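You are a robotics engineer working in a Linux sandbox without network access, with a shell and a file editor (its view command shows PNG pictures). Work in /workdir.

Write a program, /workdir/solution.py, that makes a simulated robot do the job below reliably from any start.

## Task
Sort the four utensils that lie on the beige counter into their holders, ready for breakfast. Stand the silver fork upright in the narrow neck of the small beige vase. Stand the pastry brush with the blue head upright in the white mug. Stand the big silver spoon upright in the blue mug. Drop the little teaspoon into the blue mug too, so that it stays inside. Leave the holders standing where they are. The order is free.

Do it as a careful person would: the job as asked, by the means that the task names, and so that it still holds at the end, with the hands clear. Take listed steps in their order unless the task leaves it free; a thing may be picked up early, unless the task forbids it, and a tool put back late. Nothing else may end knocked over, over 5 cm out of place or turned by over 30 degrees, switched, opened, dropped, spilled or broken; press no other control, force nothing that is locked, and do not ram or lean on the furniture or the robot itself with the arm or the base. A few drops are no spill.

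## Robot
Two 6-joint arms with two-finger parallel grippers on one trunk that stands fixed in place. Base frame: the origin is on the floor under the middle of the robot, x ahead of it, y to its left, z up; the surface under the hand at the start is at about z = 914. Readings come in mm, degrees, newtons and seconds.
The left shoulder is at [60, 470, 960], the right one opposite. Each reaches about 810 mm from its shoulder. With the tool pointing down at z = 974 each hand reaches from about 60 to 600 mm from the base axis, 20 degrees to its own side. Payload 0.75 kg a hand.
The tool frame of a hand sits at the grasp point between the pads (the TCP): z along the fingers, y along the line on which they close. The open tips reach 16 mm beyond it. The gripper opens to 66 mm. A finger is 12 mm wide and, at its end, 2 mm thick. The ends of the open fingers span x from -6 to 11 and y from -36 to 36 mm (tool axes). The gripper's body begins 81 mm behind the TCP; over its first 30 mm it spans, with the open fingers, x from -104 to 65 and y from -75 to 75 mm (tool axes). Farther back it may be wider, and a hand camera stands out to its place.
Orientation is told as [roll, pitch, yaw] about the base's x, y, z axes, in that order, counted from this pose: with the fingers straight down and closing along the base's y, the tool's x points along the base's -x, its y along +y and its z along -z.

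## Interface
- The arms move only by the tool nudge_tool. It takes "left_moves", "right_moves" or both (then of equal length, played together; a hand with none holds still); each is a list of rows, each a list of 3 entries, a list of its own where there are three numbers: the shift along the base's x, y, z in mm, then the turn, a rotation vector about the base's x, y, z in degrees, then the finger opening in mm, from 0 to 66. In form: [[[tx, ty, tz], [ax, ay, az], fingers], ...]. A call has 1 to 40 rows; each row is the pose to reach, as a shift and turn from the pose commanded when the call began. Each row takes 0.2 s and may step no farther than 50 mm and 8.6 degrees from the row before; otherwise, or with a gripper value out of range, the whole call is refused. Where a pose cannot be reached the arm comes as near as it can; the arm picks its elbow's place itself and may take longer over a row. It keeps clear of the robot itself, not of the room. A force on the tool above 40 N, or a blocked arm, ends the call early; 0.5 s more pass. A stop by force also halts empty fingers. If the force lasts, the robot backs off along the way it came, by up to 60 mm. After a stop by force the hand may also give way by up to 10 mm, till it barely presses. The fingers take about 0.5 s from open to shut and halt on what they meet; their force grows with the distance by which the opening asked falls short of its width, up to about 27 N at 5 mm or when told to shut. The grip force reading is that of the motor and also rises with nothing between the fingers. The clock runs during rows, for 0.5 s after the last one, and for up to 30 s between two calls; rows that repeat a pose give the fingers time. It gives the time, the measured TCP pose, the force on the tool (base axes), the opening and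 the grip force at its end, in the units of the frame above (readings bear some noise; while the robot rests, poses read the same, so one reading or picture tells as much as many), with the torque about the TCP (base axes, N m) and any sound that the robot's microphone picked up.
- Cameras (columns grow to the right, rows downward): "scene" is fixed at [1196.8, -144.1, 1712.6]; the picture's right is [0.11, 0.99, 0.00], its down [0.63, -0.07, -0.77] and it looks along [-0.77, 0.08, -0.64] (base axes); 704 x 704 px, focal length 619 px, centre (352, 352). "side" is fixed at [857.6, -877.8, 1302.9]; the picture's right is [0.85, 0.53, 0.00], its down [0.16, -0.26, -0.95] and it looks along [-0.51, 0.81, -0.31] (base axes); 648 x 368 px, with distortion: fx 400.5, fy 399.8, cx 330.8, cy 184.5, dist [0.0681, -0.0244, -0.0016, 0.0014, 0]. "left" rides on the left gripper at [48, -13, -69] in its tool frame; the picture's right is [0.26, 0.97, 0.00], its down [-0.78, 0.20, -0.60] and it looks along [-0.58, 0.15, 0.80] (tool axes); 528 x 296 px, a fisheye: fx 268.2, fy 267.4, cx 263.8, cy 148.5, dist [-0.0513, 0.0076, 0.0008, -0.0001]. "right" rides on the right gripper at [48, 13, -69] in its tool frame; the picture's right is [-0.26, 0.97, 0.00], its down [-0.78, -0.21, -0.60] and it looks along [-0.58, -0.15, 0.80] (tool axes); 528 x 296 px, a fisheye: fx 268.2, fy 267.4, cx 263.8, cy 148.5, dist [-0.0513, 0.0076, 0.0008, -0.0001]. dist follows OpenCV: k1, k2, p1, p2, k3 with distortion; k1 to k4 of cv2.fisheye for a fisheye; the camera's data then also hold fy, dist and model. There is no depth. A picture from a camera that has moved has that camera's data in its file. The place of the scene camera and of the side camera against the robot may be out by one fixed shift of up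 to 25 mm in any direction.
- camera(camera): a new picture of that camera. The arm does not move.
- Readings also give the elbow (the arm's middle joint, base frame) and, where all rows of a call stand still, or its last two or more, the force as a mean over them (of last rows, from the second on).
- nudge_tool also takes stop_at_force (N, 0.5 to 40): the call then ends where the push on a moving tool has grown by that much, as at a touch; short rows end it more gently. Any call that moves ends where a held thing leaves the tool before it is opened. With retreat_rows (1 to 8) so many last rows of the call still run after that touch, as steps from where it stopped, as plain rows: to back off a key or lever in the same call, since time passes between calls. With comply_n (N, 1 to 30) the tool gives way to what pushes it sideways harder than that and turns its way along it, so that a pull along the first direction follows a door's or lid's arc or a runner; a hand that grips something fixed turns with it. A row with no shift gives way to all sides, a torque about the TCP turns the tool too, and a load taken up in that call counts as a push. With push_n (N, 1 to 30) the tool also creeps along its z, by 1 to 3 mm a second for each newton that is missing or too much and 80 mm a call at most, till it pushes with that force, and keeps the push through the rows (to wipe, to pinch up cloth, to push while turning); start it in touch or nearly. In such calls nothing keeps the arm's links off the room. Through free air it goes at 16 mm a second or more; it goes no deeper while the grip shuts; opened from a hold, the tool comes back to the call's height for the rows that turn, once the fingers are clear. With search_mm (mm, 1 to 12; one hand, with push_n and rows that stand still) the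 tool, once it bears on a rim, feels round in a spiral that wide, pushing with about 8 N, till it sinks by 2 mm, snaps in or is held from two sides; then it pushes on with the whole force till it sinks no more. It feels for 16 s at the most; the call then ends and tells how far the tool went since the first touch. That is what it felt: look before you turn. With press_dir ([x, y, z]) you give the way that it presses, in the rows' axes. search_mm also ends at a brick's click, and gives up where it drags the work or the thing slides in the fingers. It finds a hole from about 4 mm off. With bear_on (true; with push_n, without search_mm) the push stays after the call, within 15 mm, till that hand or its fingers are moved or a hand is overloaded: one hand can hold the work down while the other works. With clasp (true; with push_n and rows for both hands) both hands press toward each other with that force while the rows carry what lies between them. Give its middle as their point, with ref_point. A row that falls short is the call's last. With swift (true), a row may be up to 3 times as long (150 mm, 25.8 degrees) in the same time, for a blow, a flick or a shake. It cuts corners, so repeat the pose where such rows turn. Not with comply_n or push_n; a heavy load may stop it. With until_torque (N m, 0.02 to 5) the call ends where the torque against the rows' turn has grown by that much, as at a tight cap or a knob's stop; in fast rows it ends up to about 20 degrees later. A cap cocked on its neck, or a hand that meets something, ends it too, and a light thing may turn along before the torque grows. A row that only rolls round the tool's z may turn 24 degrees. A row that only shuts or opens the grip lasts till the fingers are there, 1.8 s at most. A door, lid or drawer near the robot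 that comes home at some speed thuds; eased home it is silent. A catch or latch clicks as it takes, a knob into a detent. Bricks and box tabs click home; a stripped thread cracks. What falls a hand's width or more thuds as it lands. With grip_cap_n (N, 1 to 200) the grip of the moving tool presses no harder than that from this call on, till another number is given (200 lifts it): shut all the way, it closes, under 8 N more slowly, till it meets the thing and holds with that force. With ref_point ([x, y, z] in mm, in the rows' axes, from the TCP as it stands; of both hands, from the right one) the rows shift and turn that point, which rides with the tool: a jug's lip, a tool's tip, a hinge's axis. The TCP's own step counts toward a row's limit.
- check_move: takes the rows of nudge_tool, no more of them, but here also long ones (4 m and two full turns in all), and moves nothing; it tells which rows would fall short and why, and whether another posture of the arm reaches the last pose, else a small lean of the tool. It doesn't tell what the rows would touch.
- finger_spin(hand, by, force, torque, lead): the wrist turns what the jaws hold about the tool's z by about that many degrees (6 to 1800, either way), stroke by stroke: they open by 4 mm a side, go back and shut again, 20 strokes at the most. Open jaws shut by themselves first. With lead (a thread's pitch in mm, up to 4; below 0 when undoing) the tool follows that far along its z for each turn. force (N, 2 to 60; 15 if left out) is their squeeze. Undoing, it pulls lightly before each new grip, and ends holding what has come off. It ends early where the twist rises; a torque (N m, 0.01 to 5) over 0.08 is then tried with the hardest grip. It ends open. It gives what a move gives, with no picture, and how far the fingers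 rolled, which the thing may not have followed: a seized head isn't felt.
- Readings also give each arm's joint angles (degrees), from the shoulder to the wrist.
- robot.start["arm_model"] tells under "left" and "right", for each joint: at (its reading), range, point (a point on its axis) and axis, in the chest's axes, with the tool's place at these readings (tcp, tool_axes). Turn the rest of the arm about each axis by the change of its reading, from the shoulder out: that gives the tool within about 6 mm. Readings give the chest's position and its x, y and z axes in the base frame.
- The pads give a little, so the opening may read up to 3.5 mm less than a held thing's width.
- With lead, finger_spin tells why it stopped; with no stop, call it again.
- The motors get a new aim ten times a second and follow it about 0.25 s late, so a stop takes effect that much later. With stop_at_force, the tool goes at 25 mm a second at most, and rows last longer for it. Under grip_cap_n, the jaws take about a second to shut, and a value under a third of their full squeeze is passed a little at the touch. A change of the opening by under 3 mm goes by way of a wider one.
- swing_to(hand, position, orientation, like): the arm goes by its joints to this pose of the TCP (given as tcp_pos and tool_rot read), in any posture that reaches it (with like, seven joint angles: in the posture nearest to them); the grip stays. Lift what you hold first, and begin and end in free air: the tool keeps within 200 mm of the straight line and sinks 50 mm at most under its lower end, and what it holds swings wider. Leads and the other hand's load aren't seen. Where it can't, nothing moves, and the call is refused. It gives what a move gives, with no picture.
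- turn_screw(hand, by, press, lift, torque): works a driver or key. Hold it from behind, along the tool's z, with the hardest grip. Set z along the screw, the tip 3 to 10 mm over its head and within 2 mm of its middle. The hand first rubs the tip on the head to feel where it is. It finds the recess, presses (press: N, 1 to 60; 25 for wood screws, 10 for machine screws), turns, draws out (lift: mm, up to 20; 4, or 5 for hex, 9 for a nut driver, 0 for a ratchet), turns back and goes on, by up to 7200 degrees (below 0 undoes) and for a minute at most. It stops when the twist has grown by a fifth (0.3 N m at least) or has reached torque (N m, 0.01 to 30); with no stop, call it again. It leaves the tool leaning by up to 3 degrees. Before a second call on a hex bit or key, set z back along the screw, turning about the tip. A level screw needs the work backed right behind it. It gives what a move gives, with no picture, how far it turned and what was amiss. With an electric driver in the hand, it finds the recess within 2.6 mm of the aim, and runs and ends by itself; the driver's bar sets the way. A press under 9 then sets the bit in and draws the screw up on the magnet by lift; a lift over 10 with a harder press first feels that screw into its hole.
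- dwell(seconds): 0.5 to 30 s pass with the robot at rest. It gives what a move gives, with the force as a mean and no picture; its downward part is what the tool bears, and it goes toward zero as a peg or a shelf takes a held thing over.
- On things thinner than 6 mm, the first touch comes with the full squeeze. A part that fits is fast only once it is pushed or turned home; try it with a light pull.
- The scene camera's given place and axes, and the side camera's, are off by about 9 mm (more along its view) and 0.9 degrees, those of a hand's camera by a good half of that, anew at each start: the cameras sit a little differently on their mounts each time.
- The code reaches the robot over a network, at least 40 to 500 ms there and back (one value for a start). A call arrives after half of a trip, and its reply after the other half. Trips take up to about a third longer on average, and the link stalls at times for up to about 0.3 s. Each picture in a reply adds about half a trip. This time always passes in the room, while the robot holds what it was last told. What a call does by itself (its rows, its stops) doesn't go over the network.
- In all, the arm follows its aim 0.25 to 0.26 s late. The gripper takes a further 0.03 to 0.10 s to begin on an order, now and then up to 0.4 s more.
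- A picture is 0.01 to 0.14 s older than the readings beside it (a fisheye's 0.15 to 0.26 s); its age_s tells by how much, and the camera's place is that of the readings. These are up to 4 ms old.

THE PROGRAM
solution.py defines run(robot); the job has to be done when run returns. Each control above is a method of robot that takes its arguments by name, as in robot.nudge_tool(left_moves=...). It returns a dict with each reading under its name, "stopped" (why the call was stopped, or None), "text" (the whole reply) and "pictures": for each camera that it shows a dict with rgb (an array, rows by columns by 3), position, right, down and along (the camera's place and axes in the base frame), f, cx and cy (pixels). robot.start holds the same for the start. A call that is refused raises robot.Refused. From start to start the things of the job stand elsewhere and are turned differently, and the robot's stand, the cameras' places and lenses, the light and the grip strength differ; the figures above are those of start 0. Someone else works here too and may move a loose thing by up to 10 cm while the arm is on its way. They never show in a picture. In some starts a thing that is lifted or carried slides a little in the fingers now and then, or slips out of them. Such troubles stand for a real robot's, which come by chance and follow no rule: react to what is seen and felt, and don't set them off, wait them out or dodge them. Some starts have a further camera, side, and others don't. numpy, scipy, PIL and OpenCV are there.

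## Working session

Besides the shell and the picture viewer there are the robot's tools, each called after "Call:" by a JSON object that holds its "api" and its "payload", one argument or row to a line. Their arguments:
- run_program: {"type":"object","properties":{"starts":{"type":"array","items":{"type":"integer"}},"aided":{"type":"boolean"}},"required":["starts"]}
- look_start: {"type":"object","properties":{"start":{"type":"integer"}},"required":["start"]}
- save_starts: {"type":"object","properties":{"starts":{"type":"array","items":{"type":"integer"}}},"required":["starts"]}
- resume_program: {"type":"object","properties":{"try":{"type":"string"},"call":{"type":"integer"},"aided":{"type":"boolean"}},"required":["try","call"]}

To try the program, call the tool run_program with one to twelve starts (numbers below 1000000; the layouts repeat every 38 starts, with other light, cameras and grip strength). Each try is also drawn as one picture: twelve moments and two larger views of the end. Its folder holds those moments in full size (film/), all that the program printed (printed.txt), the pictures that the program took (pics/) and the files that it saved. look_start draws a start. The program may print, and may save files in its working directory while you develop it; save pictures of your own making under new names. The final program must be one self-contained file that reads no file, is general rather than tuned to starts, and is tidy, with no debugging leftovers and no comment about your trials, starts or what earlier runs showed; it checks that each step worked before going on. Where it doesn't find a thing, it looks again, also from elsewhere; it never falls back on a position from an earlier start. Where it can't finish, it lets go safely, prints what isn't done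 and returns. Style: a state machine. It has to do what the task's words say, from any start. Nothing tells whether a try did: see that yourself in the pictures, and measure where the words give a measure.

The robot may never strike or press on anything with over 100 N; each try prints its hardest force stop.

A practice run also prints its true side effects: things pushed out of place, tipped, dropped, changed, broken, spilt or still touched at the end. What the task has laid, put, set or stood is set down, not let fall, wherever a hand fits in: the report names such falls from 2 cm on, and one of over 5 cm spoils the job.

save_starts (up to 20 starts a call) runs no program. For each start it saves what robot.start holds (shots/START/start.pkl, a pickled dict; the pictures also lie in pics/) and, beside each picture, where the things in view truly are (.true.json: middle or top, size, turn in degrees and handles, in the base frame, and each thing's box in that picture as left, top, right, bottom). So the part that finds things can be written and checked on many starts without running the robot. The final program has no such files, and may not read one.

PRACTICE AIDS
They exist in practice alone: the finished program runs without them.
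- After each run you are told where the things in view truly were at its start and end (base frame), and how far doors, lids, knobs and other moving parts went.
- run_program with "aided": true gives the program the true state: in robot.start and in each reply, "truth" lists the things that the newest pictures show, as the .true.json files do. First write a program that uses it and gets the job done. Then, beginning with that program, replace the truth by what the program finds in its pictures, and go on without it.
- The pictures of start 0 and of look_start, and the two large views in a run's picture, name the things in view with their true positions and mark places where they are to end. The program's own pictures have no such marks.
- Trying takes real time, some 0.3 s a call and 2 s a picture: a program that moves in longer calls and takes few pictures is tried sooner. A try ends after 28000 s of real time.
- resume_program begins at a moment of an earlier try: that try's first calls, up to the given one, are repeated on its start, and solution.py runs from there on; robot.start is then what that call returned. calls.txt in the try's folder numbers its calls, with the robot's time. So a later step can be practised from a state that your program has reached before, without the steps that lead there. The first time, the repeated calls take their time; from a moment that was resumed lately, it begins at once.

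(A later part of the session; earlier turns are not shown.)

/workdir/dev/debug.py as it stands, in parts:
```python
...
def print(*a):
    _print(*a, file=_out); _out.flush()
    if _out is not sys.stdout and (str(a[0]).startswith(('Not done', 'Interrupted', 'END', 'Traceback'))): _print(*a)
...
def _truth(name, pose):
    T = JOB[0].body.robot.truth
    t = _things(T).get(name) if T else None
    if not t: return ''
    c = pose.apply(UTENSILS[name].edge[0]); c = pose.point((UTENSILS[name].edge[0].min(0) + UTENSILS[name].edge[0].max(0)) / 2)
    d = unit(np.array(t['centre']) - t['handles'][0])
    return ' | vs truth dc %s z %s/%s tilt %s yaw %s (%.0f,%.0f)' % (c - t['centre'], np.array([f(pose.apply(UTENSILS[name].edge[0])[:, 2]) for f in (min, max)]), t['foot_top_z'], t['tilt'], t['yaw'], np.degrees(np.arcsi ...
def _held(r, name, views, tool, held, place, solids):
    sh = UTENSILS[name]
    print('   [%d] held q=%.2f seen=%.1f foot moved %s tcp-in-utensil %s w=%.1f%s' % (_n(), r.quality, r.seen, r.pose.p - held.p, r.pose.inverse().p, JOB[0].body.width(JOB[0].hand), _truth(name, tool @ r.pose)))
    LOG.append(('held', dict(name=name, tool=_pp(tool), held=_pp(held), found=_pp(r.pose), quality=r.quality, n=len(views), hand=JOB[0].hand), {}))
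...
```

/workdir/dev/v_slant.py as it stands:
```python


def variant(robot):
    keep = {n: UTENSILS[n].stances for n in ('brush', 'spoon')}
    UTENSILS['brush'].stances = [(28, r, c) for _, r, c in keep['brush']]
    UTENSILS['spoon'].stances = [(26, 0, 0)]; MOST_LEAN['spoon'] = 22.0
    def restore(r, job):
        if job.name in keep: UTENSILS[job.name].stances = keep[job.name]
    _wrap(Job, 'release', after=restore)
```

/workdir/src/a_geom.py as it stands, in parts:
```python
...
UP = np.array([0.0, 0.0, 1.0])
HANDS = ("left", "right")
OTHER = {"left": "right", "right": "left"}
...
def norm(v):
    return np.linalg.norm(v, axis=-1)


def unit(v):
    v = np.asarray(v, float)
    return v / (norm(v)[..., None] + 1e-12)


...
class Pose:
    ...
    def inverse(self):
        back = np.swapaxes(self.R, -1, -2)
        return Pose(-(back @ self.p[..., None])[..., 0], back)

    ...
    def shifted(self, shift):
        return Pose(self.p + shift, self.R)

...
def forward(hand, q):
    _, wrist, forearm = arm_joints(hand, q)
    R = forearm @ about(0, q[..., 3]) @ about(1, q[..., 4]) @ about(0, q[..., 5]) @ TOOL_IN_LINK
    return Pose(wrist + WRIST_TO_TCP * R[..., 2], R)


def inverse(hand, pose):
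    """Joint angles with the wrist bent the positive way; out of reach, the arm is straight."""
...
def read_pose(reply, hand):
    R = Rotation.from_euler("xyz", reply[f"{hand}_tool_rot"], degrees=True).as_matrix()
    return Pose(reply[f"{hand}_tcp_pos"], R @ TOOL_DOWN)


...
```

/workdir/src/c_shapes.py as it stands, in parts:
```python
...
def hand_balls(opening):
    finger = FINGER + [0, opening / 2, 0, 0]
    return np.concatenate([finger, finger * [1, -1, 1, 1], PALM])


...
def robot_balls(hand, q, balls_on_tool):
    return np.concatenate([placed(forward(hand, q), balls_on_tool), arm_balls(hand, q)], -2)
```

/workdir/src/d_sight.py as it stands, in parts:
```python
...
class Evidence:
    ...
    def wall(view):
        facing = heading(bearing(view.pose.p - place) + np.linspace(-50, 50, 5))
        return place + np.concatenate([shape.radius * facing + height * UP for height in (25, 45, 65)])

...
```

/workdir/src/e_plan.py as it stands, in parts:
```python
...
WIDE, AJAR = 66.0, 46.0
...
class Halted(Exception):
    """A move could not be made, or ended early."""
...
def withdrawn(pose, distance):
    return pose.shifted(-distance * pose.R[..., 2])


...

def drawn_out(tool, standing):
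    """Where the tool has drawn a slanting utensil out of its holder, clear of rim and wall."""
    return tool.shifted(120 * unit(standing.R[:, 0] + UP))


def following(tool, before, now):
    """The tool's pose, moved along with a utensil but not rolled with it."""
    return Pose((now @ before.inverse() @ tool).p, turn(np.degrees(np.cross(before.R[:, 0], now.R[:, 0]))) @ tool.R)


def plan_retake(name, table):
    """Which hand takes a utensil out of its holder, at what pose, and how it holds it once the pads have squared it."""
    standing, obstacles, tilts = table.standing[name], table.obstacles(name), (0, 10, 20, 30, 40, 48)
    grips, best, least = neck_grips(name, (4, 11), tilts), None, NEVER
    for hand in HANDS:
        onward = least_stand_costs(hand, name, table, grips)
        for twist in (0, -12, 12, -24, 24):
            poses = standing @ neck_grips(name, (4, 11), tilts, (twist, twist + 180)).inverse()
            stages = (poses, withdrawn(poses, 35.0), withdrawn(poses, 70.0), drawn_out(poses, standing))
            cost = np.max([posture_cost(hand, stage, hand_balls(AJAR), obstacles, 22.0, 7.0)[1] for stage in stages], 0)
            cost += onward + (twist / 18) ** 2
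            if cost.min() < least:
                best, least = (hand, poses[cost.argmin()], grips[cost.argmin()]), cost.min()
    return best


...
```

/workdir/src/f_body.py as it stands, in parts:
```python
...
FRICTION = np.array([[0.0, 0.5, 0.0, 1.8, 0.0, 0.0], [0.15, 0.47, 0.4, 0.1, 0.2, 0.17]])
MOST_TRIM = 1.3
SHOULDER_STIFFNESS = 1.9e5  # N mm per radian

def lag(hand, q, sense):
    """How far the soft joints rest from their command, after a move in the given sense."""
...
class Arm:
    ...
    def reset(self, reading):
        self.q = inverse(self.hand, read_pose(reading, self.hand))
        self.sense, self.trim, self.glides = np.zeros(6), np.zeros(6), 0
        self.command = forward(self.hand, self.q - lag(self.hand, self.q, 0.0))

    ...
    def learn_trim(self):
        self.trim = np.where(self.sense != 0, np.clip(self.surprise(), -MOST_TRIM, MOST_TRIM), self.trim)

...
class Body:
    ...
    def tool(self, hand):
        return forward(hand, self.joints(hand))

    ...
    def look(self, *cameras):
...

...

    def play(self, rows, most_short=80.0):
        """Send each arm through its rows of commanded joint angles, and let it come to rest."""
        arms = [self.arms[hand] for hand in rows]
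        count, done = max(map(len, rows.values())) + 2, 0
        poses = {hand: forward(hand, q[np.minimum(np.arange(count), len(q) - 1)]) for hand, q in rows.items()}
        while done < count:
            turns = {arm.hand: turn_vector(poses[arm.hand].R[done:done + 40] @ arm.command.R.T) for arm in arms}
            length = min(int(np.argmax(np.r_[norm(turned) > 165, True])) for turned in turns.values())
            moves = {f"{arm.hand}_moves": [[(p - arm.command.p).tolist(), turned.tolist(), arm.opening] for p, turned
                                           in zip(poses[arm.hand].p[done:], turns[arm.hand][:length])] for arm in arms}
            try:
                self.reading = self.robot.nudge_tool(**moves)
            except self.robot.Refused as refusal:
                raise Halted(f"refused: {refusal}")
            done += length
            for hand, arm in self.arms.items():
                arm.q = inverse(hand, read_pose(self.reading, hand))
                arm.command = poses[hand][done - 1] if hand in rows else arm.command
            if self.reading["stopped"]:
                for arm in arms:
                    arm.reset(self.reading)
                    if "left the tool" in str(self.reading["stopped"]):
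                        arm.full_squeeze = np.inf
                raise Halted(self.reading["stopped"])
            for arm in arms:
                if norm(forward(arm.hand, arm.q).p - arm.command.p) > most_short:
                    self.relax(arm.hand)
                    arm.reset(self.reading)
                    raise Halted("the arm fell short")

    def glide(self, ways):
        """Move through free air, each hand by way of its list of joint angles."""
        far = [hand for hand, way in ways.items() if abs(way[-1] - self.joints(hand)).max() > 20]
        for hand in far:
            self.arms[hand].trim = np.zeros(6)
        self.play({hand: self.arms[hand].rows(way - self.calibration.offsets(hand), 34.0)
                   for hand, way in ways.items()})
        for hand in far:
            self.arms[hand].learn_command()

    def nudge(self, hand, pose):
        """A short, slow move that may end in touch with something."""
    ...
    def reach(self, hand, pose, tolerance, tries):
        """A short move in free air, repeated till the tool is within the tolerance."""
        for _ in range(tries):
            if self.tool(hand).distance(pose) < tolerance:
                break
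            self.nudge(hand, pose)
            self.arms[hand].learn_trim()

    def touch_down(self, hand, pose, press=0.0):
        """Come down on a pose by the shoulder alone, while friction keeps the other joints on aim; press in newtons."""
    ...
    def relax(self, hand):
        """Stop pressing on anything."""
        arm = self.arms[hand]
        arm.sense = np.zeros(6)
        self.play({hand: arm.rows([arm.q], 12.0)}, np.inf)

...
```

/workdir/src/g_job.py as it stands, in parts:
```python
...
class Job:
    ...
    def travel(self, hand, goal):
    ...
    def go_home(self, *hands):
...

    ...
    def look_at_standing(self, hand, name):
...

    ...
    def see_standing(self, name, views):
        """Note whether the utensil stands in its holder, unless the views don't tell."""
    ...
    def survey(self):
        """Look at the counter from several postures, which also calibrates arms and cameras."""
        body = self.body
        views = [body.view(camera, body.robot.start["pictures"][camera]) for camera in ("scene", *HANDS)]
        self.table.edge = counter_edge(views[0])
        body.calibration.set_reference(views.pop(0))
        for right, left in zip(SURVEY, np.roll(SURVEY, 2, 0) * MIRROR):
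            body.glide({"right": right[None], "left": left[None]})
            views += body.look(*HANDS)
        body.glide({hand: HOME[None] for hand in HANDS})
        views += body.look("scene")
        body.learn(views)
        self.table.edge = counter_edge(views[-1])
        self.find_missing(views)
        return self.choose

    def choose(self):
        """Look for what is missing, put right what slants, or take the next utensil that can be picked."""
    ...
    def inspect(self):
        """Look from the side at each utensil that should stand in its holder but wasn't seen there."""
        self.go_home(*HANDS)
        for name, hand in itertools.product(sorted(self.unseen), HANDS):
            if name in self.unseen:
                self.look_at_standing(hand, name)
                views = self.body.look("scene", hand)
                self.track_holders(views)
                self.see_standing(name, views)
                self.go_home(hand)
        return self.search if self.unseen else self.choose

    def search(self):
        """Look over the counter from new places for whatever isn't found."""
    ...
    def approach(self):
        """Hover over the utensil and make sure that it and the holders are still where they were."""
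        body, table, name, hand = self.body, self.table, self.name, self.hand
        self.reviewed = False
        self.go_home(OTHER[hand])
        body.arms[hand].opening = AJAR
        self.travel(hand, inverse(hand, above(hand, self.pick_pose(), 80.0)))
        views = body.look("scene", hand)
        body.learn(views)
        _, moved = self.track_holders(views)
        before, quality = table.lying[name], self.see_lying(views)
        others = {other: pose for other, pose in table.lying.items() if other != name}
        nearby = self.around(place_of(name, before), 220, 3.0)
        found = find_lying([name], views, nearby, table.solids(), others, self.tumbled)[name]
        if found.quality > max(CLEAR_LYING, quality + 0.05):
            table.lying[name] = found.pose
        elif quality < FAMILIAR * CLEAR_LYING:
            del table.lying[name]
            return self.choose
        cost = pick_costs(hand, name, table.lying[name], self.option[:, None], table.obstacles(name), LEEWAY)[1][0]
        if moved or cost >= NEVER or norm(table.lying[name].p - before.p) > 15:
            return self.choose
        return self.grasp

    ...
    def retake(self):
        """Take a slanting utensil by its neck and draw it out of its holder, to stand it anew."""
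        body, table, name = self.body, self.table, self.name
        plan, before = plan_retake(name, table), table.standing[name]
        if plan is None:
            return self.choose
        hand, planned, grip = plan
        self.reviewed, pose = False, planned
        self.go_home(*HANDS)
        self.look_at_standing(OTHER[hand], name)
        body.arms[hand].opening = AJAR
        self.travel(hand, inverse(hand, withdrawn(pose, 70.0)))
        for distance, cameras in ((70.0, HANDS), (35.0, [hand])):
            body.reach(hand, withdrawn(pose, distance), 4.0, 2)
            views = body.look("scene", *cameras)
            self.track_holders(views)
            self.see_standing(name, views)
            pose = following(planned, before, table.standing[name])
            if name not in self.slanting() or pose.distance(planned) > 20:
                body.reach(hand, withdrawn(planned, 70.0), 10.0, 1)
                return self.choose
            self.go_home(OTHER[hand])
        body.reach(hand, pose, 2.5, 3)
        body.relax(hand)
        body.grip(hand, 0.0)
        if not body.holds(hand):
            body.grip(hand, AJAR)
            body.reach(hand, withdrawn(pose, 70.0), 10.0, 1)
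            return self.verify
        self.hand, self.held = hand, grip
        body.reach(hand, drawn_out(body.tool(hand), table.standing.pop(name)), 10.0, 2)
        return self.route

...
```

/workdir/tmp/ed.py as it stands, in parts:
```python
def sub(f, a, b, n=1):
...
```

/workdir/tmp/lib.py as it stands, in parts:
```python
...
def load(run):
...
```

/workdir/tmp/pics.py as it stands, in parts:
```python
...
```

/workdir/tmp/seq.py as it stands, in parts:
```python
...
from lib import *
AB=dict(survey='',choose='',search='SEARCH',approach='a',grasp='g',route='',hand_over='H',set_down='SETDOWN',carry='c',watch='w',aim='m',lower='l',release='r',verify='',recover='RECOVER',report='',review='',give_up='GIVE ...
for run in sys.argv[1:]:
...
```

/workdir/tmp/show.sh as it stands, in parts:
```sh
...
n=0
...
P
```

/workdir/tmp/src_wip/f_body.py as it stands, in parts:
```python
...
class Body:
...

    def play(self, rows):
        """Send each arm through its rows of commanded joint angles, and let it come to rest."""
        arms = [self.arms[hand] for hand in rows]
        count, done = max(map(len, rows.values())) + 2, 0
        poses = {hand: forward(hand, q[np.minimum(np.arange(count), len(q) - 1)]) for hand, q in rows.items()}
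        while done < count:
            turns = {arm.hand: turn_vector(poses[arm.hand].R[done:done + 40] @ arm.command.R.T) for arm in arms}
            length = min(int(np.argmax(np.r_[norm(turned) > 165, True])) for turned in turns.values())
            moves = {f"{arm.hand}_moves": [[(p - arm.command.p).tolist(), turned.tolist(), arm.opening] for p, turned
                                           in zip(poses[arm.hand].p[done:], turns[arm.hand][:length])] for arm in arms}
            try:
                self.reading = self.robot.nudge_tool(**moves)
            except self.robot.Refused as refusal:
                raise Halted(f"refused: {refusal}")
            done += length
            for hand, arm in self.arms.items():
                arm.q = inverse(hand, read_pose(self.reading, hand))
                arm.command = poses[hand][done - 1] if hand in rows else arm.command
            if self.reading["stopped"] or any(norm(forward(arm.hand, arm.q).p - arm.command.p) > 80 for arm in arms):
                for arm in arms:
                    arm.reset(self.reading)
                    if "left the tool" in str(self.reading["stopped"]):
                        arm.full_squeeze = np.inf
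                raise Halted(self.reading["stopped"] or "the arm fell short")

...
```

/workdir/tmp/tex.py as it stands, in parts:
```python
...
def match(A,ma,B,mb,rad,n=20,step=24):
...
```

```bash
cd /workdir; sed -i "s/review='',/review='',retake='RETAKE',inspect='INSPECT',/" tmp/seq.py; python tmp/seq.py $(cd runs; ls -d 022_*); tmp/show.sh 022_start281 95 200 | grep -v "glide\|calib\|CHOOSE\|ROUTE\|CARRY\|WATCH" | cut -c1-175 | sed 's/ F \[.*\] w/ w/; s/tcp-in-utensil/tiu/; s/| vs truth/|/'
```

```text
266  |fo@22 ok |br@60 ok RETAKE@96 cwmcwmlr |sp@144 agaokH RETAKE@212 cwmlr |te@252 ok  leans [-19, -10, -15, 13]
269  |fo@22 aag RECOVER@39  SEARCH@43 ok |br@97 ok RETAKE@133 cwmlr |sp@173 agHcwmcwmlr RETAKE@235  RECOVER@249 cwmlr |te@275 ok  leans [-19, -9, -16, 10]
272  |fo@22 ok |br@61 ok RETAKE@100 cwmcwmlr |sp@143 ok RETAKE@180 cwmlr |te@221 ok  leans [-20, 10, -15, 16]
275  |fo@22 okH |br@77 ok RETAKE@114 cwmlr |sp@157 ok RETAKE@195 cwmlr |te@245 ok  leans [27, -10, -16, -18]
278  |fo@22 agaok |br@68 ok RETAKE@107 cwmlr |sp@146 ok RETAKE@183 cwmlmlr |te@231 ok  leans [25, 8, -16, -19]
281  |fo@22 agcwmcwmlr |br@65 ag RECOVER@79  SEARCH@83 ok RETAKE@132 cwmlmlmlr |sp@224 okH |te@292 ok  leans [27, 12, -22, -8]
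284  |fo@22 ok |br@57 agcwm RECOVER@76 cwm RECOVER@84 cwmlr RETAKE@111 cwmlmlr |sp@165 ag SETDOWN@178 ok RETAKE@223 cwmlr |te@269 ok  leans [-19, -13, -16, -17]
287  |fo@22 ok |br@65 ok RETAKE@105 cwmlr |sp@144 ok RETAKE@181  RETAKE@200  RETAKE@206 cwmlr |te@244 ok  leans [-19, 10, -18, -18]
 [97] found brush q=0.74 seen=2.3 at [ 413.8 -221.4 13.7] up 1 | dc [-3.2 -0.4 -1.2] z [918. 919.5]/[914, 925] tilt 0 yaw 14.0 (0,14)
 plan brush Pick(cost=(0.9026361971388481), hand='right', option=array([124., 0., 0., 0.]))
[97] t=246 APPROACH brush right [124. 0. 0. 0.]
 [100] lying q=0.74 | dc [-2.8 0.4 -1.2] z [918. 919.5]/[914, 925] tilt 0 yaw 14.0 (0,14)
 [100] found brush q=0.72 seen=1.5 at [ 414.8 -220.1 12.8] up 1 | dc [-2.2 0.9 -1.2] z [918. 919.5]/[914, 925] tilt 0 yaw 14.0 (0,13)
[100] t=264 GRASP brush right [124. 0. 0. 0.]
 [101] reach r [ 434.6 -215.6 958.3] err [0.5 1. 1.2] 0.4 w 45.9
 [103] lying q=0.79 | dc [-1.9 0.6 -1.2] z [918. 919.5]/[914, 925] tilt 0 yaw 14.0 (0,14)
 [104] reach r [ 436.1 -215. 944.3] err [ 0.3 0.3 -0.3] 0.5 w 39.5
 [106] reach r [ 435.5 -215.4 930.3] err [ 0.9 -1. 0.4] 0.5 w 39.8
 [107] grip r 0 -> 21.5/33.2 F [-2.6, -0.9, 11.7] z 930.7
 [108] reach r [ 435.5 -215.4 960.3] err [ 0.4 -0.8 -1.5] 0.5 w 21.4
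 [109] reach r [ 425.2 -222.4 1010.3] err [-0.1 0. -1. ] 0.2 w 21.4
[111] t=291 AIM brush right [330. 28. 180. 0.]
 [113] held q=0.64 seen=1.3 foot moved [ 1.5 0.9 -0.2] tiu [126.1 0.6 15.9] w=21.4 | dc [-1.7 1.6 -1.4] z [1060.2 1243.4]/[1060, 1247] tilt 62 yaw -31.0 (6
 [113] held q=0.65 seen=1.3 foot moved [1.6 0.1 0.9] tiu [126.3 -0.5 -5.8] w=21.4 | dc [-1.9 1.6 -1.3] z [1060.3 1243.5]/[1060, 1247] tilt 62 yaw -31.0 (63
 [114] reach r [ 468.8 -113.3 1147.7] err [-0.1 -0.4 -0.4] 0.3 w 21.4
[114] t=296 LOWER brush right [330. 28. 180. 0.]
 [115] reach r [ 468.8 -113.3 1132.7] err [ 1.5 0.7 -1. ] 0.3 w 21.4
 [117] held q=0.64 seen=1.4 foot moved [ 2.5 -0.9 -0.4] tiu [128.6 0.5 15.5] w=21.4 | dc [-2.7 1.8 -4. ] z [1013.1 1195.3]/[1014, 1202] tilt 61 yaw -30.0 (
 [117] held q=0.65 seen=1.4 foot moved [ 0.4 -0.4 0.6] tiu [126.7 -0.5 -5.8] w=21.4 | dc [-1.6 1.5 -2.2] z [1015.1 1196.7]/[1014, 1202] tilt 61 yaw -30.0 (
 [118] reach r [ 470.8 -114.4 1132.7] err [-0.9 -0.2 -0.1] 0.2 w 21.4
 [119] reach r [ 472.8 -115.6 1104.7] err [ 0.1 -0.5 0. ] 0.4 w 21.4
 [120] reach r [ 465.4 -111.3 1068.7] err [ 0.9 -0.4 1.3] 0.4 w 21.4
 [122] held q=0.60 seen=1.0 foot moved [-2.2 -0.2 -1.2] tiu [126.3 0.5 15.4] w=21.4 | dc [-2.7 0.8 -1.5] z [ 954.1 1135. ]/[953, 1139] tilt 61 yaw -31.0 (6
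 [122] held q=0.61 seen=1.0 foot moved [-2.5 0.1 0.4] tiu [126.2 -0.7 -5.5] w=21.4 | dc [-2.7 0.6 -1.3] z [ 954.1 1135.4]/[953, 1139] tilt 61 yaw -31.0 (62
 [123] reach r [ 452. -106.1 1049.8] err [ 0.8 0.3 -0.3] 0.7 w 21.4
 [125] reach r [ 453. -104.2 1036.6] err [ 1.3 -0.1 1.7] 1.2 w 21.4
[125] t=313 RELEASE brush right [330. 28. 180. 0.]
 [127] grip r 27 -> 27.4/0.1 F [0.3, -0.4, -1.2] z 1038.3
 [128] grip r 46 -> 46.3/0.1 F [2.3, 3.1, 0.5] z 1038.4
 [129] reach r [ 412.8 -80.6 1062.7] err [-0.9 0.6 -2.3] 0.4 w 46.3
[129] t=319 VERIFY brush right [330. 28. 180. 0.]
 [132] standing brush [330. 28. 180.] q=0.57 seen=1.5 lean 31 az -26 | dc [-1.7 1.2 0. ] z [ 920. 1096.]/[920, 1095] tilt 55 yaw -30.0 (58,-26)
[132] t=319 RETAKE brush right [333.8 31.4 180. ]
 [138] reach r [ 412.9 -82.9 1072. ] err [ 19.1 -23.1 7.6] 5.6 w 46.3
 [141] standing brush [333.8 31.4 180. ] q=0.52 seen=2.3 lean 35 az -28 | dc [-5.2 0.5 -3.6] z [ 919.9 1089. ]/[920, 1095] tilt 55 yaw -30.0 (55,-28)
 [144] reach r [ 438.5 -98.7 1050.7] err [10.3 -9.5 0.9] 2.0 w 46.3
 [146] standing brush [331.5 35.1 181.9] q=0.60 seen=1.1 lean 35 az -29 | dc [-5.5 0.7 -3.5] z [ 919.9 1089.4]/[920, 1095] tilt 55 yaw -30.0 (55,-29)
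 [149] reach r [ 463.6 -111.3 1030.6] err [ 9.1 -12.3 -0.4] 1.6 w 46.3
 [151] grip r 0 -> 29.9/33.0 F [0.9, 1.4, -0.7] z 1030.6
 [153] reach r [ 513.1 -152.1 1145. ] err [ 7.9 -12.3 13.4] 3.0 w 29.9
[155] t=384 AIM brush right [320. 7. 180. 0.]
 [157] holders {'timer': [727, 56], 'blue ': [357, 113], 'white': [435, -94], 'vase': [552, 27]} unseen MOVED {'white mug'} {'blue mug': (68.0), 'white mug': (172.0)}
 [157] held q=0.25 seen=1.6 foot moved [-2.6 -8.7 -3.6] tiu [137.8 -1.2 4. ] w=29.8 | dc [ 11.8 -15.4 5.3] z [1052.7 1257.4]/[1045, 1254] tilt 82 yaw -100.
 [157] held q=0.25 seen=1.6 foot moved [-2.3 -8.8 -1.7] tiu [137.6 1.3 6. ] w=29.8 | dc [ 11.9 -15.4 5.6] z [1052.9 1257.7]/[1045, 1254] tilt 82 yaw -100.0
 [160] reach r [ 456.8 -114.4 1167.7] err [ 5.9 -7.5 -0.8] 1.6 w 29.8
[160] t=391 LOWER brush right [320. 7. 180. 0.]
 [163] reach r [ 456.8 -114.4 1152.7] err [ 7.1 -7.5 -0.6] 1.9 w 29.8
 [165] held q=0.24 seen=1.6 foot moved [-7.5 1.9 1.3] tiu [145.3 -0.9 3.6] w=29.8 | dc [ 11.1 -13.9 -1.7] z [1007.9 1212.8]/[1008, 1216] tilt 84 yaw -75.0 
 [165] held q=0.25 seen=1.6 foot moved [-8.2 2.1 3. ] tiu [145.7 1.4 6.7] w=29.8 | dc [ 11.2 -13.6 -2.1] z [1007.5 1212.3]/[1008, 1216] tilt 84 yaw -75.0 (
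 [167] reach r [ 463.8 -121.9 1167.1] err [ 5. -6.6 -0.3] 2.1 w 29.8
[167] t=402 AIM brush right [320. 7. 180. 0.]
 [169] held q=0.28 seen=1.6 foot moved [-5.2 0.3 1.2] tiu [143. -0.1 3.9] w=29.8 | dc [ 11.1 -14.9 0.3] z [1025. 1230.4]/[1023, 1231] tilt 83 yaw -86.0 (82
 [169] held q=0.27 seen=1.6 foot moved [-5.1 1.1 2.6] tiu [142.8 0.4 5.5] w=29.8 | dc [ 11.5 -15. 0.5] z [1025.3 1230.5]/[1023, 1231] tilt 83 yaw -86.0 (83
 [172] reach r [ 457.8 -114. 1172.8] err [ 6.6 -8.7 -0.3] 2.6 w 29.8
[172] t=410 LOWER brush right [320. 7. 180. 0.]
 [175] reach r [ 457.8 -114. 1157.8] err [ 6.6 -6.4 -2.4] 1.8 w 29.4
 [177] held q=0.26 seen=1.6 foot moved [-2.5 0.5 1.5] tiu [145.5 -1.4 1.8] w=29.4 | dc [ 11.1 -13.4 -2.5] z [1010.9 1216.2]/[1012, 1219] tilt 84 yaw -70.0 
 [177] held q=0.24 seen=1.6 foot moved [-2.7 0.5 2. ] tiu [145.6 2.3 5.9] w=29.4 | dc [ 12.6 -13.8 -2.7] z [1011. 1215.5]/[1012, 1219] tilt 84 yaw -70.0 (8
 [180] reach r [ 461.3 -114. 1158.1] err [ 6. -6.4 -0.1] 2.0 w 29.4
 [183] reach r [ 463.2 -115.3 1130.1] err [ 6.6 -7.1 -0.8] 1.3 w 29.4
 [186] reach r [ 464.8 -116.3 1094.1] err [ 6.1 -7.5 0.3] 1.5 w 29.4
 [188] held q=0.32 seen=0.9 foot moved [ -4.2 2. -36.6] tiu [153. -2.3 1.7] w=29.4 | dc [ 1.6 -4.1 -6.1] z [ 952.5 1145.6]/[952, 1158] tilt 82 yaw -61.0 (6
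 [188] held q=0.22 seen=0.9 foot moved [-7. 1.4 -0. ] tiu [152.6 -1.1 6.2] w=29.4 | dc [ 10. -13.9 -9.6] z [ 943.6 1147.6]/[952, 1158] tilt 82 yaw -61.0 (8
 [190] reach r [ 470.9 -123.9 1175.3] err [ 4.1 -7.5 0. ] 1.3 w 29.4
[190] t=437 AIM brush right [326. 7. 180. 0.]
 [192] held q=0.35 seen=1.4 foot moved [ 4.4 -2.2 38.1] tiu [145.2 -3.7 -5.9] w=29.4 | dc [ 7.1 -10.1 -3.9] z [1031.3 1237.5]/[1034, 1241] tilt 81 yaw -66.
 [192] held q=0.34 seen=1.4 foot moved [ 1.5 -0.9 41.5] tiu [144.6 2.4 17.1] w=29.4 | dc [ 6.3 -10.3 -3.6] z [1031.5 1237.7]/[1034, 1241] tilt 81 yaw -66.0
 [195] reach r [ 466.7 -117.6 1173.7] err [ 7. -8.7 1.1] 1.9 w 29.4
[195] t=444 LOWER brush right [326. 7. 192. 0.]
 [198] reach r [ 466.7 -117.6 1158.7] err [ 6.6 -8.6 3.3] 1.7 w 29.4
 [200] held q=0.53 seen=1.4 foot moved [ -1.8 -3.5 -19.8] tiu [147.3 -2.5 -13.6] w=29.4 | dc [-1.2 -0.8 -1.4] z [1021.6 1224.2]/[1022, 1227] tilt 79 yaw -5
 [200] held q=0.55 seen=1.4 foot moved [ -3.1 -6.1 -18.3] tiu [149.2 2.9 23.4] w=29.4 | dc [-1.3 -0.5 -3.5] z [1019.5 1222.2]/[1022, 1227] tilt 79 yaw -55.
```

```bash
cd /workdir && cat > tmp/t52.py <<'E'
import sys; sys.path.insert(0,'/workdir/tmp')
from lib import *
np.set_printoptions(precision=1)
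L=load(sys.argv[1]); a,b=int(sys.argv[2]),int(sys.argv[3]); h=sys.argv[4]
for n,name,k,r in L:
    if a<=n<=b and name=='nudge_tool' and h+'_moves' in k: print(n,'rows',len(k[h+'_moves']),'t',r['time'],'turn',round(max(norm(np.array(m[1])) for m in k[h+'_moves'])),end=' ')
    if a<=n<=b and name=='played' and h in k:
        c,q=k[h]; print('q',q,'surprise',q-c-lag(h,q,0.))
E
python tmp/t52.py 022_start281 126 145 right; tmp/show.sh 022_start281 132 138 | grep glide; echo; tmp/show.sh 022_start269 235 252 | grep "glide\|reach\|Interr" | cut -c1-120; tmp/show.sh 022_start284 66 77 | grep -v "calib\|CHOOSE" | cut -c1-150;  tmp/show.sh 022_start281 224 400 | grep "standing\|RELEASE" | cut -c1-150
```

```text
126 rows 3 t 314.1 turn 2 q [ 62.7  34.3  64.8 -65.   88.  101.7] surprise [-0.2 -0.  -0.2 -0.1  0.1 -0.3]
127 rows 4 t 315.5 turn 0 q [ 62.7  34.3  64.9 -65.   88.  101.7] surprise [-0.2 -0.  -0.2 -0.1  0.1 -0.3]
128 rows 4 t 317.0 turn 0 q [ 62.7  34.2  64.9 -65.1  88.  101.9] surprise [-0.2 -0.  -0.2 -0.1  0.1 -0.1]
129 rows 9 t 319.4 turn 1 q [ 68.1  34.4  60.2 -64.2  94.6 100.1] surprise [-0.2 -1.2  0.5 -0.1 -0.3 -0. ]
134 rows 27 t 333.9 turn 70 q [  0.2 -18.9  90.8  -1.5 107.9   2.2] surprise [-0.1  0.5 -0.2 -0.1 -0.6  0.1]
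136 rows 28 t 344.7 turn 157 q [ 64.   29.5  61.7 -60.1  92.1 -82. ] surprise [-3.2 -2.4  1.  -0.2  0.7  2.6]
137 rows 7 t 345.9 turn 4 q [ 64.   29.9  61.4 -60.   92.1 -81.8] surprise [-4.5 -3.2  1.2 -0.9  1.1  4.2]
138 rows 7 t 346.7 turn 5 q [ 63.9  29.9  61.4 -59.8  92.  -81.9] surprise [-4.6 -3.3  1.4 -1.   1.4  4.1]
143 rows 7 t 356.7 turn 5 q [ 61.3  30.3  63.9 -55.4  86.1 -83.1] surprise [-2.7 -0.1  0.1 -0.2  1.   2. ]
144 rows 3 t 357.9 turn 2 q [ 61.3  30.3  64.  -56.4  86.6 -83. ] surprise [-3.   0.1 -0.2  0.3  0.7  2. ]
 [133] glide l vias 0 to [ 0. -19. 91. 0. 108. 0.] err [ 1.2 -1.1 -1. ]
 [134] glide r vias 1 to [ 0. -19. 91. 0. 108. 0.] err [ 0.5 -0.9 -0.2]
 [135] glide l vias 0 to [-51. 23. 54. -5. 68. 22.] err [ 0.4 -1.1 -0.2]
 [136] glide r vias 0 to [ 67. 31. 62. -58. 91. -87.] err [ 18.3 -24.8 10.1]

 [236] glide l vias 0 to [ 0. -19. 91. 0. 108. 0.] err [-0.3 0.6 -0.2]
 [237] glide r vias 1 to [ 0. -19. 91. 0. 108. 0.] err [ 0.3 -0.4 -0.3]
 [238] glide r vias 1 to [ 64. 24. 48. -8. 76. -44.] err [ 0.2 -0.6 0.7]
 [239] glide l vias 1 to [ -64. -21. 140. 109. 36. -122.] err [-1. -0.4 0.1]
 [239] reach l [ 319.9 183.4 1066.8] err [-1. -0.4 0.1] 0.2 F [-7.9, 8.3, -0.6] w 45.6
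 [243] glide r vias 1 to [ 0. -19. 91. 0. 108. 0.] err [ 0.9 -0.7 0.6]
 [244] reach l [ 349.3 165.3 1056.8] err [0.7 0.1 0.1] 0.4 F [-5.9, 9.7, 0.8] w 45.6
 [247] reach l [ 378.4 151.2 1047.9] err [-1.1 -0.5 -1. ] 0.3 F [-6.8, 8.6, 1.8] w 45.6
Interrupted in retake: a short move would swing the arm
 [251] reach l [ 377.9 150.8 1150.2] err [ 1.6 1.4 -2.1] 0.7 F [0.2, -3.4, -7.6] w 8.7
 [67] reach r [ 596.6 -160.7 947.3] err [-0.4 -0.3 -0. ] 0.1 F [22.5, 14.6, -0.8] w 39.9
 [69] reach r [ 596.2 -161. 933.3] err [-2. 3.1 -1.1] 0.3 F [-18.2, -14.1, 1.3] w 39.9
 [70] grip r 0 -> 23.2/26.3 F [-2.4, -2.8, 8.6] z 932.1
 [71] reach r [ 596.2 -161. 963.3] err [-2.1 2. -5.8] 1.0 F [-0.8, 0.8, -9.5] w 23.2
 [72] reach r [ 585.4 -167.2 1013.3] err [-0.3 1.3 1.6] 0.3 F [2.3, 2.4, -8.2] w 23.2
[72] t=188 ROUTE brush right [ 0. 28. 0. 0.]
[72] t=188 CARRY brush right [100. 28. 180. 0.]
 [73] glide r vias 1 to [ 42. 31. 28. 27. 101. 132.] err [-0.7 0.2 -0.8]
[73] t=194 WATCH brush right [100. 28. 180. 0.]
 [74] glide l vias 1 to [-78. 14. 70. 33. 72. -36.] err [-0.2 -0.4 1.3]
[74] t=200 AIM brush right [100. 28. 180. 0.]
 [76] held q=0.70 seen=1.1 foot moved [-3.5 -3.5 -1.1] tcp-in-utensil [135.8 -2.6 15.5] w=23.2 | vs truth dc [ 1.5 -3. -0.1] z [1044.8 1227.6]/[1042, 
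Interrupted in aim: a pose is out of reach
[76] t=200 RECOVER brush right [100. 28. 180. 0.]
 [77] grip r 0 -> 23.2/25.7 F [-9.3, -10, -6.6] z 1170.0
 [224] standing brush [326. 7. 168.] q=0.32 seen=1.8 lean 11 az -43 | vs truth dc [-4.4 0.4 -0.7] z [ 920. 1122.6]/[919, 1125] tilt 77 yaw -66.0 (79,-
[285] t=614 RELEASE spoon right [90. 26. 0. 0.]
 [292] standing spoon [90. 26. 0.] q=0.44 seen=1.8 lean 15 az 101 | vs truth dc [-0.5 9.7 9.4] z [ 919.6 1102.2]/[919, 1085] tilt 125 yaw -87.0 (78,10
[325] t=692 RELEASE teaspoon left [280. 13. 270. 1.]
 [332] standing teaspoon [280. 13. 270.] q=0.64 seen=1.1 lean 15 az -84 | vs truth dc [-4.4 -0.5 -1.4] z [ 919.8 1055.6]/[918, 1060] tilt 98 yaw 60.0 
 [338] standing fork [ 20.2 21.6 176.9] q=0.38 seen=0.5 lean 21 az 19 | vs truth dc [-1.6 -0.8 -0.1] z [ 918.4 1101.6]/[918, 1102] tilt 63 yaw 19.0 (6
 [338] standing brush [316.7 10.6 180.5] q=0.39 seen=0.5 lean 12 az -52 | vs truth dc [-3.5 5. 0.7] z [ 919.6 1123.3]/[917, 1124] tilt 78 yaw -88.0 (7
 [338] standing spoon [109.8 11.9 145. ] q=0.58 seen=0.3 lean 34 az 2 | vs truth dc [ 32.3 -24. -4.1] z [ 919.9 1076.2]/[913, 1093] tilt 112 yaw -95.0
 [338] standing teaspoon [272.5 15.2 283.8] q=0.46 seen=0.3 lean 16 az -86 | vs truth dc [-6. 2. -1.6] z [ 919.8 1055.1]/[918, 1060] tilt 98 yaw 60.0 
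```

```bash
cd /workdir && python - <<'E'
import sys; sys.path.insert(0,'/workdir/tmp')
from lib import *
L=load('022_start281')
for n,name,k,r in L:
    if name=='nudge_tool' and 133<=n<=149:
        B={h:robot_balls(h,inverse(h,read_pose(r,h)),hand_balls(r[h+'_grip_width'])) for h in HANDS}
        D=(cdist(B['left'][:,:3],B['right'][:,:3])-B['left'][:,3:]-B['right'][:,3]); i,j=np.unravel_index(D.argmin(),D.shape)
        print(n,[a for a in k],'gap',round(D.min()),i,j,'FR',r['right_contact_force'],'FL',r['left_contact_force'],'L',r['left_tcp_pos'])
        if n==136: print([l for l in r['text'].split('\n') if not l.startswith(('left_','right_','chest','time'))])
E
python tmp/pics.py 3 1 022_start281:139,140,145
```

```text
133 ['left_moves'] gap 352 23 35 FR [-4.6, -11.0, -1.4] FL [13.1, -0.7, 8.7] L [308.2, 471.5, 1153.7]
134 ['right_moves'] gap 785 23 27 FR [11.5, 1.5, 7.5] FL [10.5, -1.1, 7.5] L [305.8, 472.1, 1153.7]
135 ['left_moves'] gap 355 30 22 FR [8.9, 0.7, 5.0] FL [-14.2, 19.2, -11.4] L [408.4, 5.1, 1117.2]
136 ['right_moves'] gap -4 11 18 FR [-1.7, -29.3, -2.0] FL [-6.6, 14.0, -1.5] L [411.0, 8.1, 1116.6]
['right hand out of reach, approached as far as the arm can: row 26 (row 26: the arm would meet the other arm; short by 6.0 mm and 1.0 degrees)', "right joints allow a turn about the tool's z of: [250.0, -90.0]"]
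137 ['right_moves'] gap -4 11 18 FR [-2.1, -27.7, 0.7] FL [-8.1, 13.6, -2.3] L [412.0, 9.1, 1115.6]
138 ['right_moves'] gap -4 11 18 FR [-2.3, -24.8, 0.1] FL [-6.1, 14.3, -1.7] L [412.2, 9.5, 1115.2]
142 ['left_moves'] gap 366 23 35 FR [-0.8, -2.0, 1.8] FL [13.6, -1.1, 9.1] L [309.0, 472.5, 1153.0]
143 ['right_moves'] gap 386 23 35 FR [10.3, 23.2, 3.9] FL [12.5, -0.6, 7.1] L [308.6, 472.6, 1152.8]
144 ['right_moves'] gap 386 23 35 FR [11.9, 19.3, 1.5] FL [11.8, -0.7, 7.1] L [308.3, 472.6, 1152.8]
147 ['right_moves'] gap 403 18 35 FR [2.1, 5.4, 6.2] FL [9.3, -1.1, 4.9] L [307.6, 472.9, 1152.6]
148 ['right_moves'] gap 404 18 35 FR [7.1, 9.9, -2.8] FL [8.1, -0.3, 4.9] L [307.4, 473.0, 1152.6]
149 ['right_moves'] gap 405 18 35 FR [8.0, 13.4, 0.2] FL [7.6, -0.1, 3.6] L [307.2, 473.0, 1152.6]
```

View /workdir/tmp/m.png

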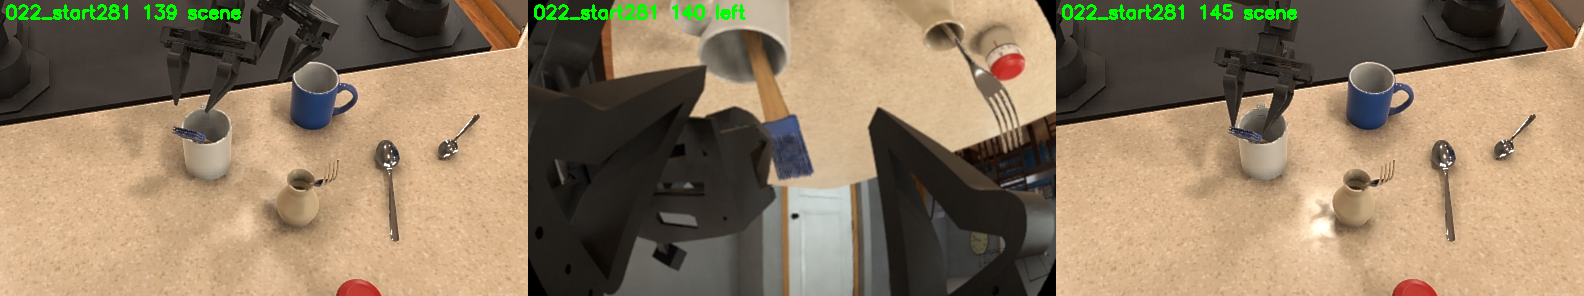

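```bash
cd /workdir && python - <<'E'
import re,glob,numpy as np
G=[];R=[]
for f in glob.glob('runs/009_*/debug.txt')+glob.glob('runs/01[12]_*/debug.txt')+glob.glob('runs/02[02]_*/debug.txt'):
    if '020_start21' in f or '022_start281' in f: continue
    st=''
    for l in open(f):
        m=re.match(r'\[\d+\] t=\S+ real=\S+ cpu=\S+ (\w+)',l)
        if m: st=m.group(1)
        m=re.search(r'\[(\d+)\] (glide|reach) .* err \[([^]]*)\]( [\d.]+)?',l)
        if m:
            e=np.linalg.norm([float(x) for x in m.group(3).split()])
            (G if m.group(2)=='glide' else R).append((round(float(e),1),m.group(4),f[5:-10],m.group(1),st))
for A in G,R:
    print(len(A),np.percentile([a[0] for a in A],[50,90,99,99.9]))
    for a in sorted(A,key=lambda a:a[0])[-9:]: print('  ',a)
E
```

```text
1955 [ 1.7     3.3     6.392  12.0184]
   (8.4, None, '009_start79', '383', 'SEARCH')
   (9.0, None, '009_start82', '75', 'SEARCH')
   (9.3, None, '009_start115', '15', 'SURVEY')
   (9.3, None, '011_start167', '145', 'SEARCH')
   (10.4, None, '012_start25', '74', 'CARRY')
   (10.4, None, '022_start275', '248', 'APPROACH')
   (12.0, None, '022_start272', '15', 'SURVEY')
   (12.4, None, '011_start165', '151', 'HAND_OVER')
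   (17.1, None, '009_start122', '117', 'SEARCH')
3158 [1.6   3.    6.343 9.9  ]
   (7.9, ' 0.7', '022_start284', '177', 'GRASP')
   (8.0, ' 0.9', '009_start128', '41', 'AIM')
   (8.3, ' 0.6', '009_start78', '126', 'GRASP')
   (9.0, ' 1.6', '011_start79', '147', 'LOWER')
   (9.9, ' 0.7', '012_start23', '57', 'LOWER')
   (9.9, ' 0.6', '011_start78', '128', 'GRASP')
   (11.3, ' 1.5', '012_start23', '68', 'LOWER')
   (11.6, ' 1.7', '022_start269', '74', 'AIM')
   (12.7, ' 1.1', '012_start27', '147', 'GRASP')
```

```bash
cd /workdir && PYTHONPATH=tmp python - <<'E'
from ed import *
f='src/f_body.py'
sub(f,'''            for arm in arms:
                if norm(forward(arm.hand, arm.q).p - arm.command.p) > most_short:
                    self.relax(arm.hand)
                    arm.reset(self.reading)
                    raise Halted("the arm fell short")
''','''
    def check_arrival(self, hand, pose, most):
        """An arm that is far from where it was sent may be pressing on something: let up, and end the move."""
        if norm(self.tool(hand).p - pose.p) > most:
            self.relax(hand)
            self.arms[hand].reset(self.reading)
            raise Halted("the arm fell short")
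''')
sub(f,'def play(self, rows, most_short=80.0):','def play(self, rows):')
sub(f,'12.0)}, np.inf)','12.0)})')
sub(f,'''                   for hand, way in ways.items()})
        for hand in far:
''','''                   for hand, way in ways.items()})
        for hand, way in ways.items():
            self.check_arrival(hand, forward(hand, way[-1]), 25.0)
        for hand in far:
''')
sub(f,'''            self.nudge(hand, pose)
            self.arms[hand].learn_trim()
''','''            self.nudge(hand, pose)
            self.check_arrival(hand, pose, 25.0)
            self.arms[hand].learn_trim()
''')
sub(f,'''    def check_arrival(self, hand, pose, most):''','''    def check_arrival(self, hand, pose):''')
sub(f,'pose.p) > most:','pose.p) > MOST_SHORT:')
sub(f,', 25.0)',')',2)
sub(f,'''MOST_TRIM = 1.3
''','''MOST_TRIM = 1.3  # degrees
MOST_SHORT = 25.0  # mm
''')
f='src/e_plan.py'
sub(f,'''def drawn_out(tool, standing):
    """Where the tool has drawn a slanting utensil out of its holder, clear of rim and wall."""
    return tool.shifted(120 * unit(standing.R[:, 0] + UP))
''','''def drawn_out(tool, standing):
    """The tool's poses on the way that draws a slanting utensil out of its holder, clear of rim and wall."""
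    return [tool.shifted(distance * unit(standing.R[:, 0] + UP)) for distance in (60.0, 120.0)]
''')
sub(f,'withdrawn(poses, 70.0), drawn_out(poses, standing))','withdrawn(poses, 70.0), *drawn_out(poses, standing))')
f='src/g_job.py'
sub(f,'''        self.look_at_standing(OTHER[hand], name)
        body.arms[hand].opening = AJAR
        self.travel(hand, inverse(hand, withdrawn(pose, 70.0)))
        for distance, cameras in ((70.0, HANDS), (35.0, [hand])):
            body.reach(hand, withdrawn(pose, distance), 4.0, 2)
            views = body.look("scene", *cameras)
''','''        body.arms[hand].opening = AJAR
        self.travel(hand, inverse(hand, withdrawn(pose, 70.0)))
        self.look_at_standing(OTHER[hand], name)
        for distance, cameras in ((35.0, HANDS), (0.0, [hand])):
            views = body.look("scene", *cameras)
''')
sub(f,'''            self.go_home(OTHER[hand])
        body.reach(hand, pose, 2.5, 3)
''','''            self.go_home(OTHER[hand])
            body.reach(hand, withdrawn(pose, distance), 2.5, 3)
''')
sub(f,'''            self.see_standing(name, views)
            pose = following(planned, before, table.standing[name])
''','''            self.see_standing(name, views)
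            self.go_home(OTHER[hand])
            pose = following(planned, before, table.standing[name])
''')
sub(f,'''                return self.choose
            self.go_home(OTHER[hand])
''','''                return self.choose
''')
sub(f,'''        body.reach(hand, drawn_out(body.tool(hand), table.standing.pop(name)), 10.0, 2)
''','''        for pose in drawn_out(body.tool(hand), table.standing.pop(name)):
            body.reach(hand, pose, 10.0, 2)
''')
E
sed -n '/    def retake/,/    def foot_over/p' src/g_job.py; sed -n '/    def play/,/    def touch_down/p' src/f_body.py | grep -n "check_arrival\|MOST_SHORT"; awk 'length>120' src/*.py;  ./build.sh dev/v_slant.py && (for i in 15 6; do bash tmp/dry.sh $i | tail -1; echo; done; )
```

```text
    def retake(self):
        """Take a slanting utensil by its neck and draw it out of its holder, to stand it anew."""
        body, table, name = self.body, self.table, self.name
        plan, before = plan_retake(name, table), table.standing[name]
        if plan is None:
            return self.choose
        hand, planned, grip = plan
        self.reviewed, pose = False, planned
        self.go_home(*HANDS)
        body.arms[hand].opening = AJAR
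        self.travel(hand, inverse(hand, withdrawn(pose, 70.0)))
        self.look_at_standing(OTHER[hand], name)
        for distance, cameras in ((35.0, HANDS), (0.0, [hand])):
            views = body.look("scene", *cameras)
            self.track_holders(views)
            self.see_standing(name, views)
            self.go_home(OTHER[hand])
            pose = following(planned, before, table.standing[name])
            if name not in self.slanting() or pose.distance(planned) > 20:
                body.reach(hand, withdrawn(planned, 70.0), 10.0, 1)
                return self.choose
            body.reach(hand, withdrawn(pose, distance), 2.5, 3)
        body.relax(hand)
        body.grip(hand, 0.0)
        if not body.holds(hand):
            body.grip(hand, AJAR)
            body.reach(hand, withdrawn(pose, 70.0), 10.0, 1)
            return self.verify
        self.hand, self.held = hand, grip
        for pose in drawn_out(body.tool(hand), table.standing.pop(name)):
            body.reach(hand, pose, 10.0, 2)
        return self.route

    def foot_over_holder(self):
26:    def check_arrival(self, hand, pose):
28:        if norm(self.tool(hand).p - pose.p) > MOST_SHORT:
41:            self.check_arrival(hand, forward(hand, way[-1]))
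60:            self.check_arrival(hand, pose)
2089 solution.py
 15  fork 0.5 R[106 20 0 180] > [190 7 0 0]  brush 0.7 R[124 0 0 0] > [330 28 180 0] > [120 7 180 0]  spoon 5.4 L[ 80 -10 0 0] HAND > [40 26 0 0] > [10 14 0 0]  teaspoon 1.8 L[103 20 0 0] > [180 15 0 0]

 6  fork 0.4 R[106 -10 0 0] > [270 7 0 0]  brush 0.0 R[124 20 0 180] > [ 90 28 180 0] > [120 7 180 0]  spoon 0.6 L[130 40 0 180] > [90 26 0 0] > [90 14 0 0]  teaspoon 3.0 L[103 20 0 180] > [240 13 270 1]
```

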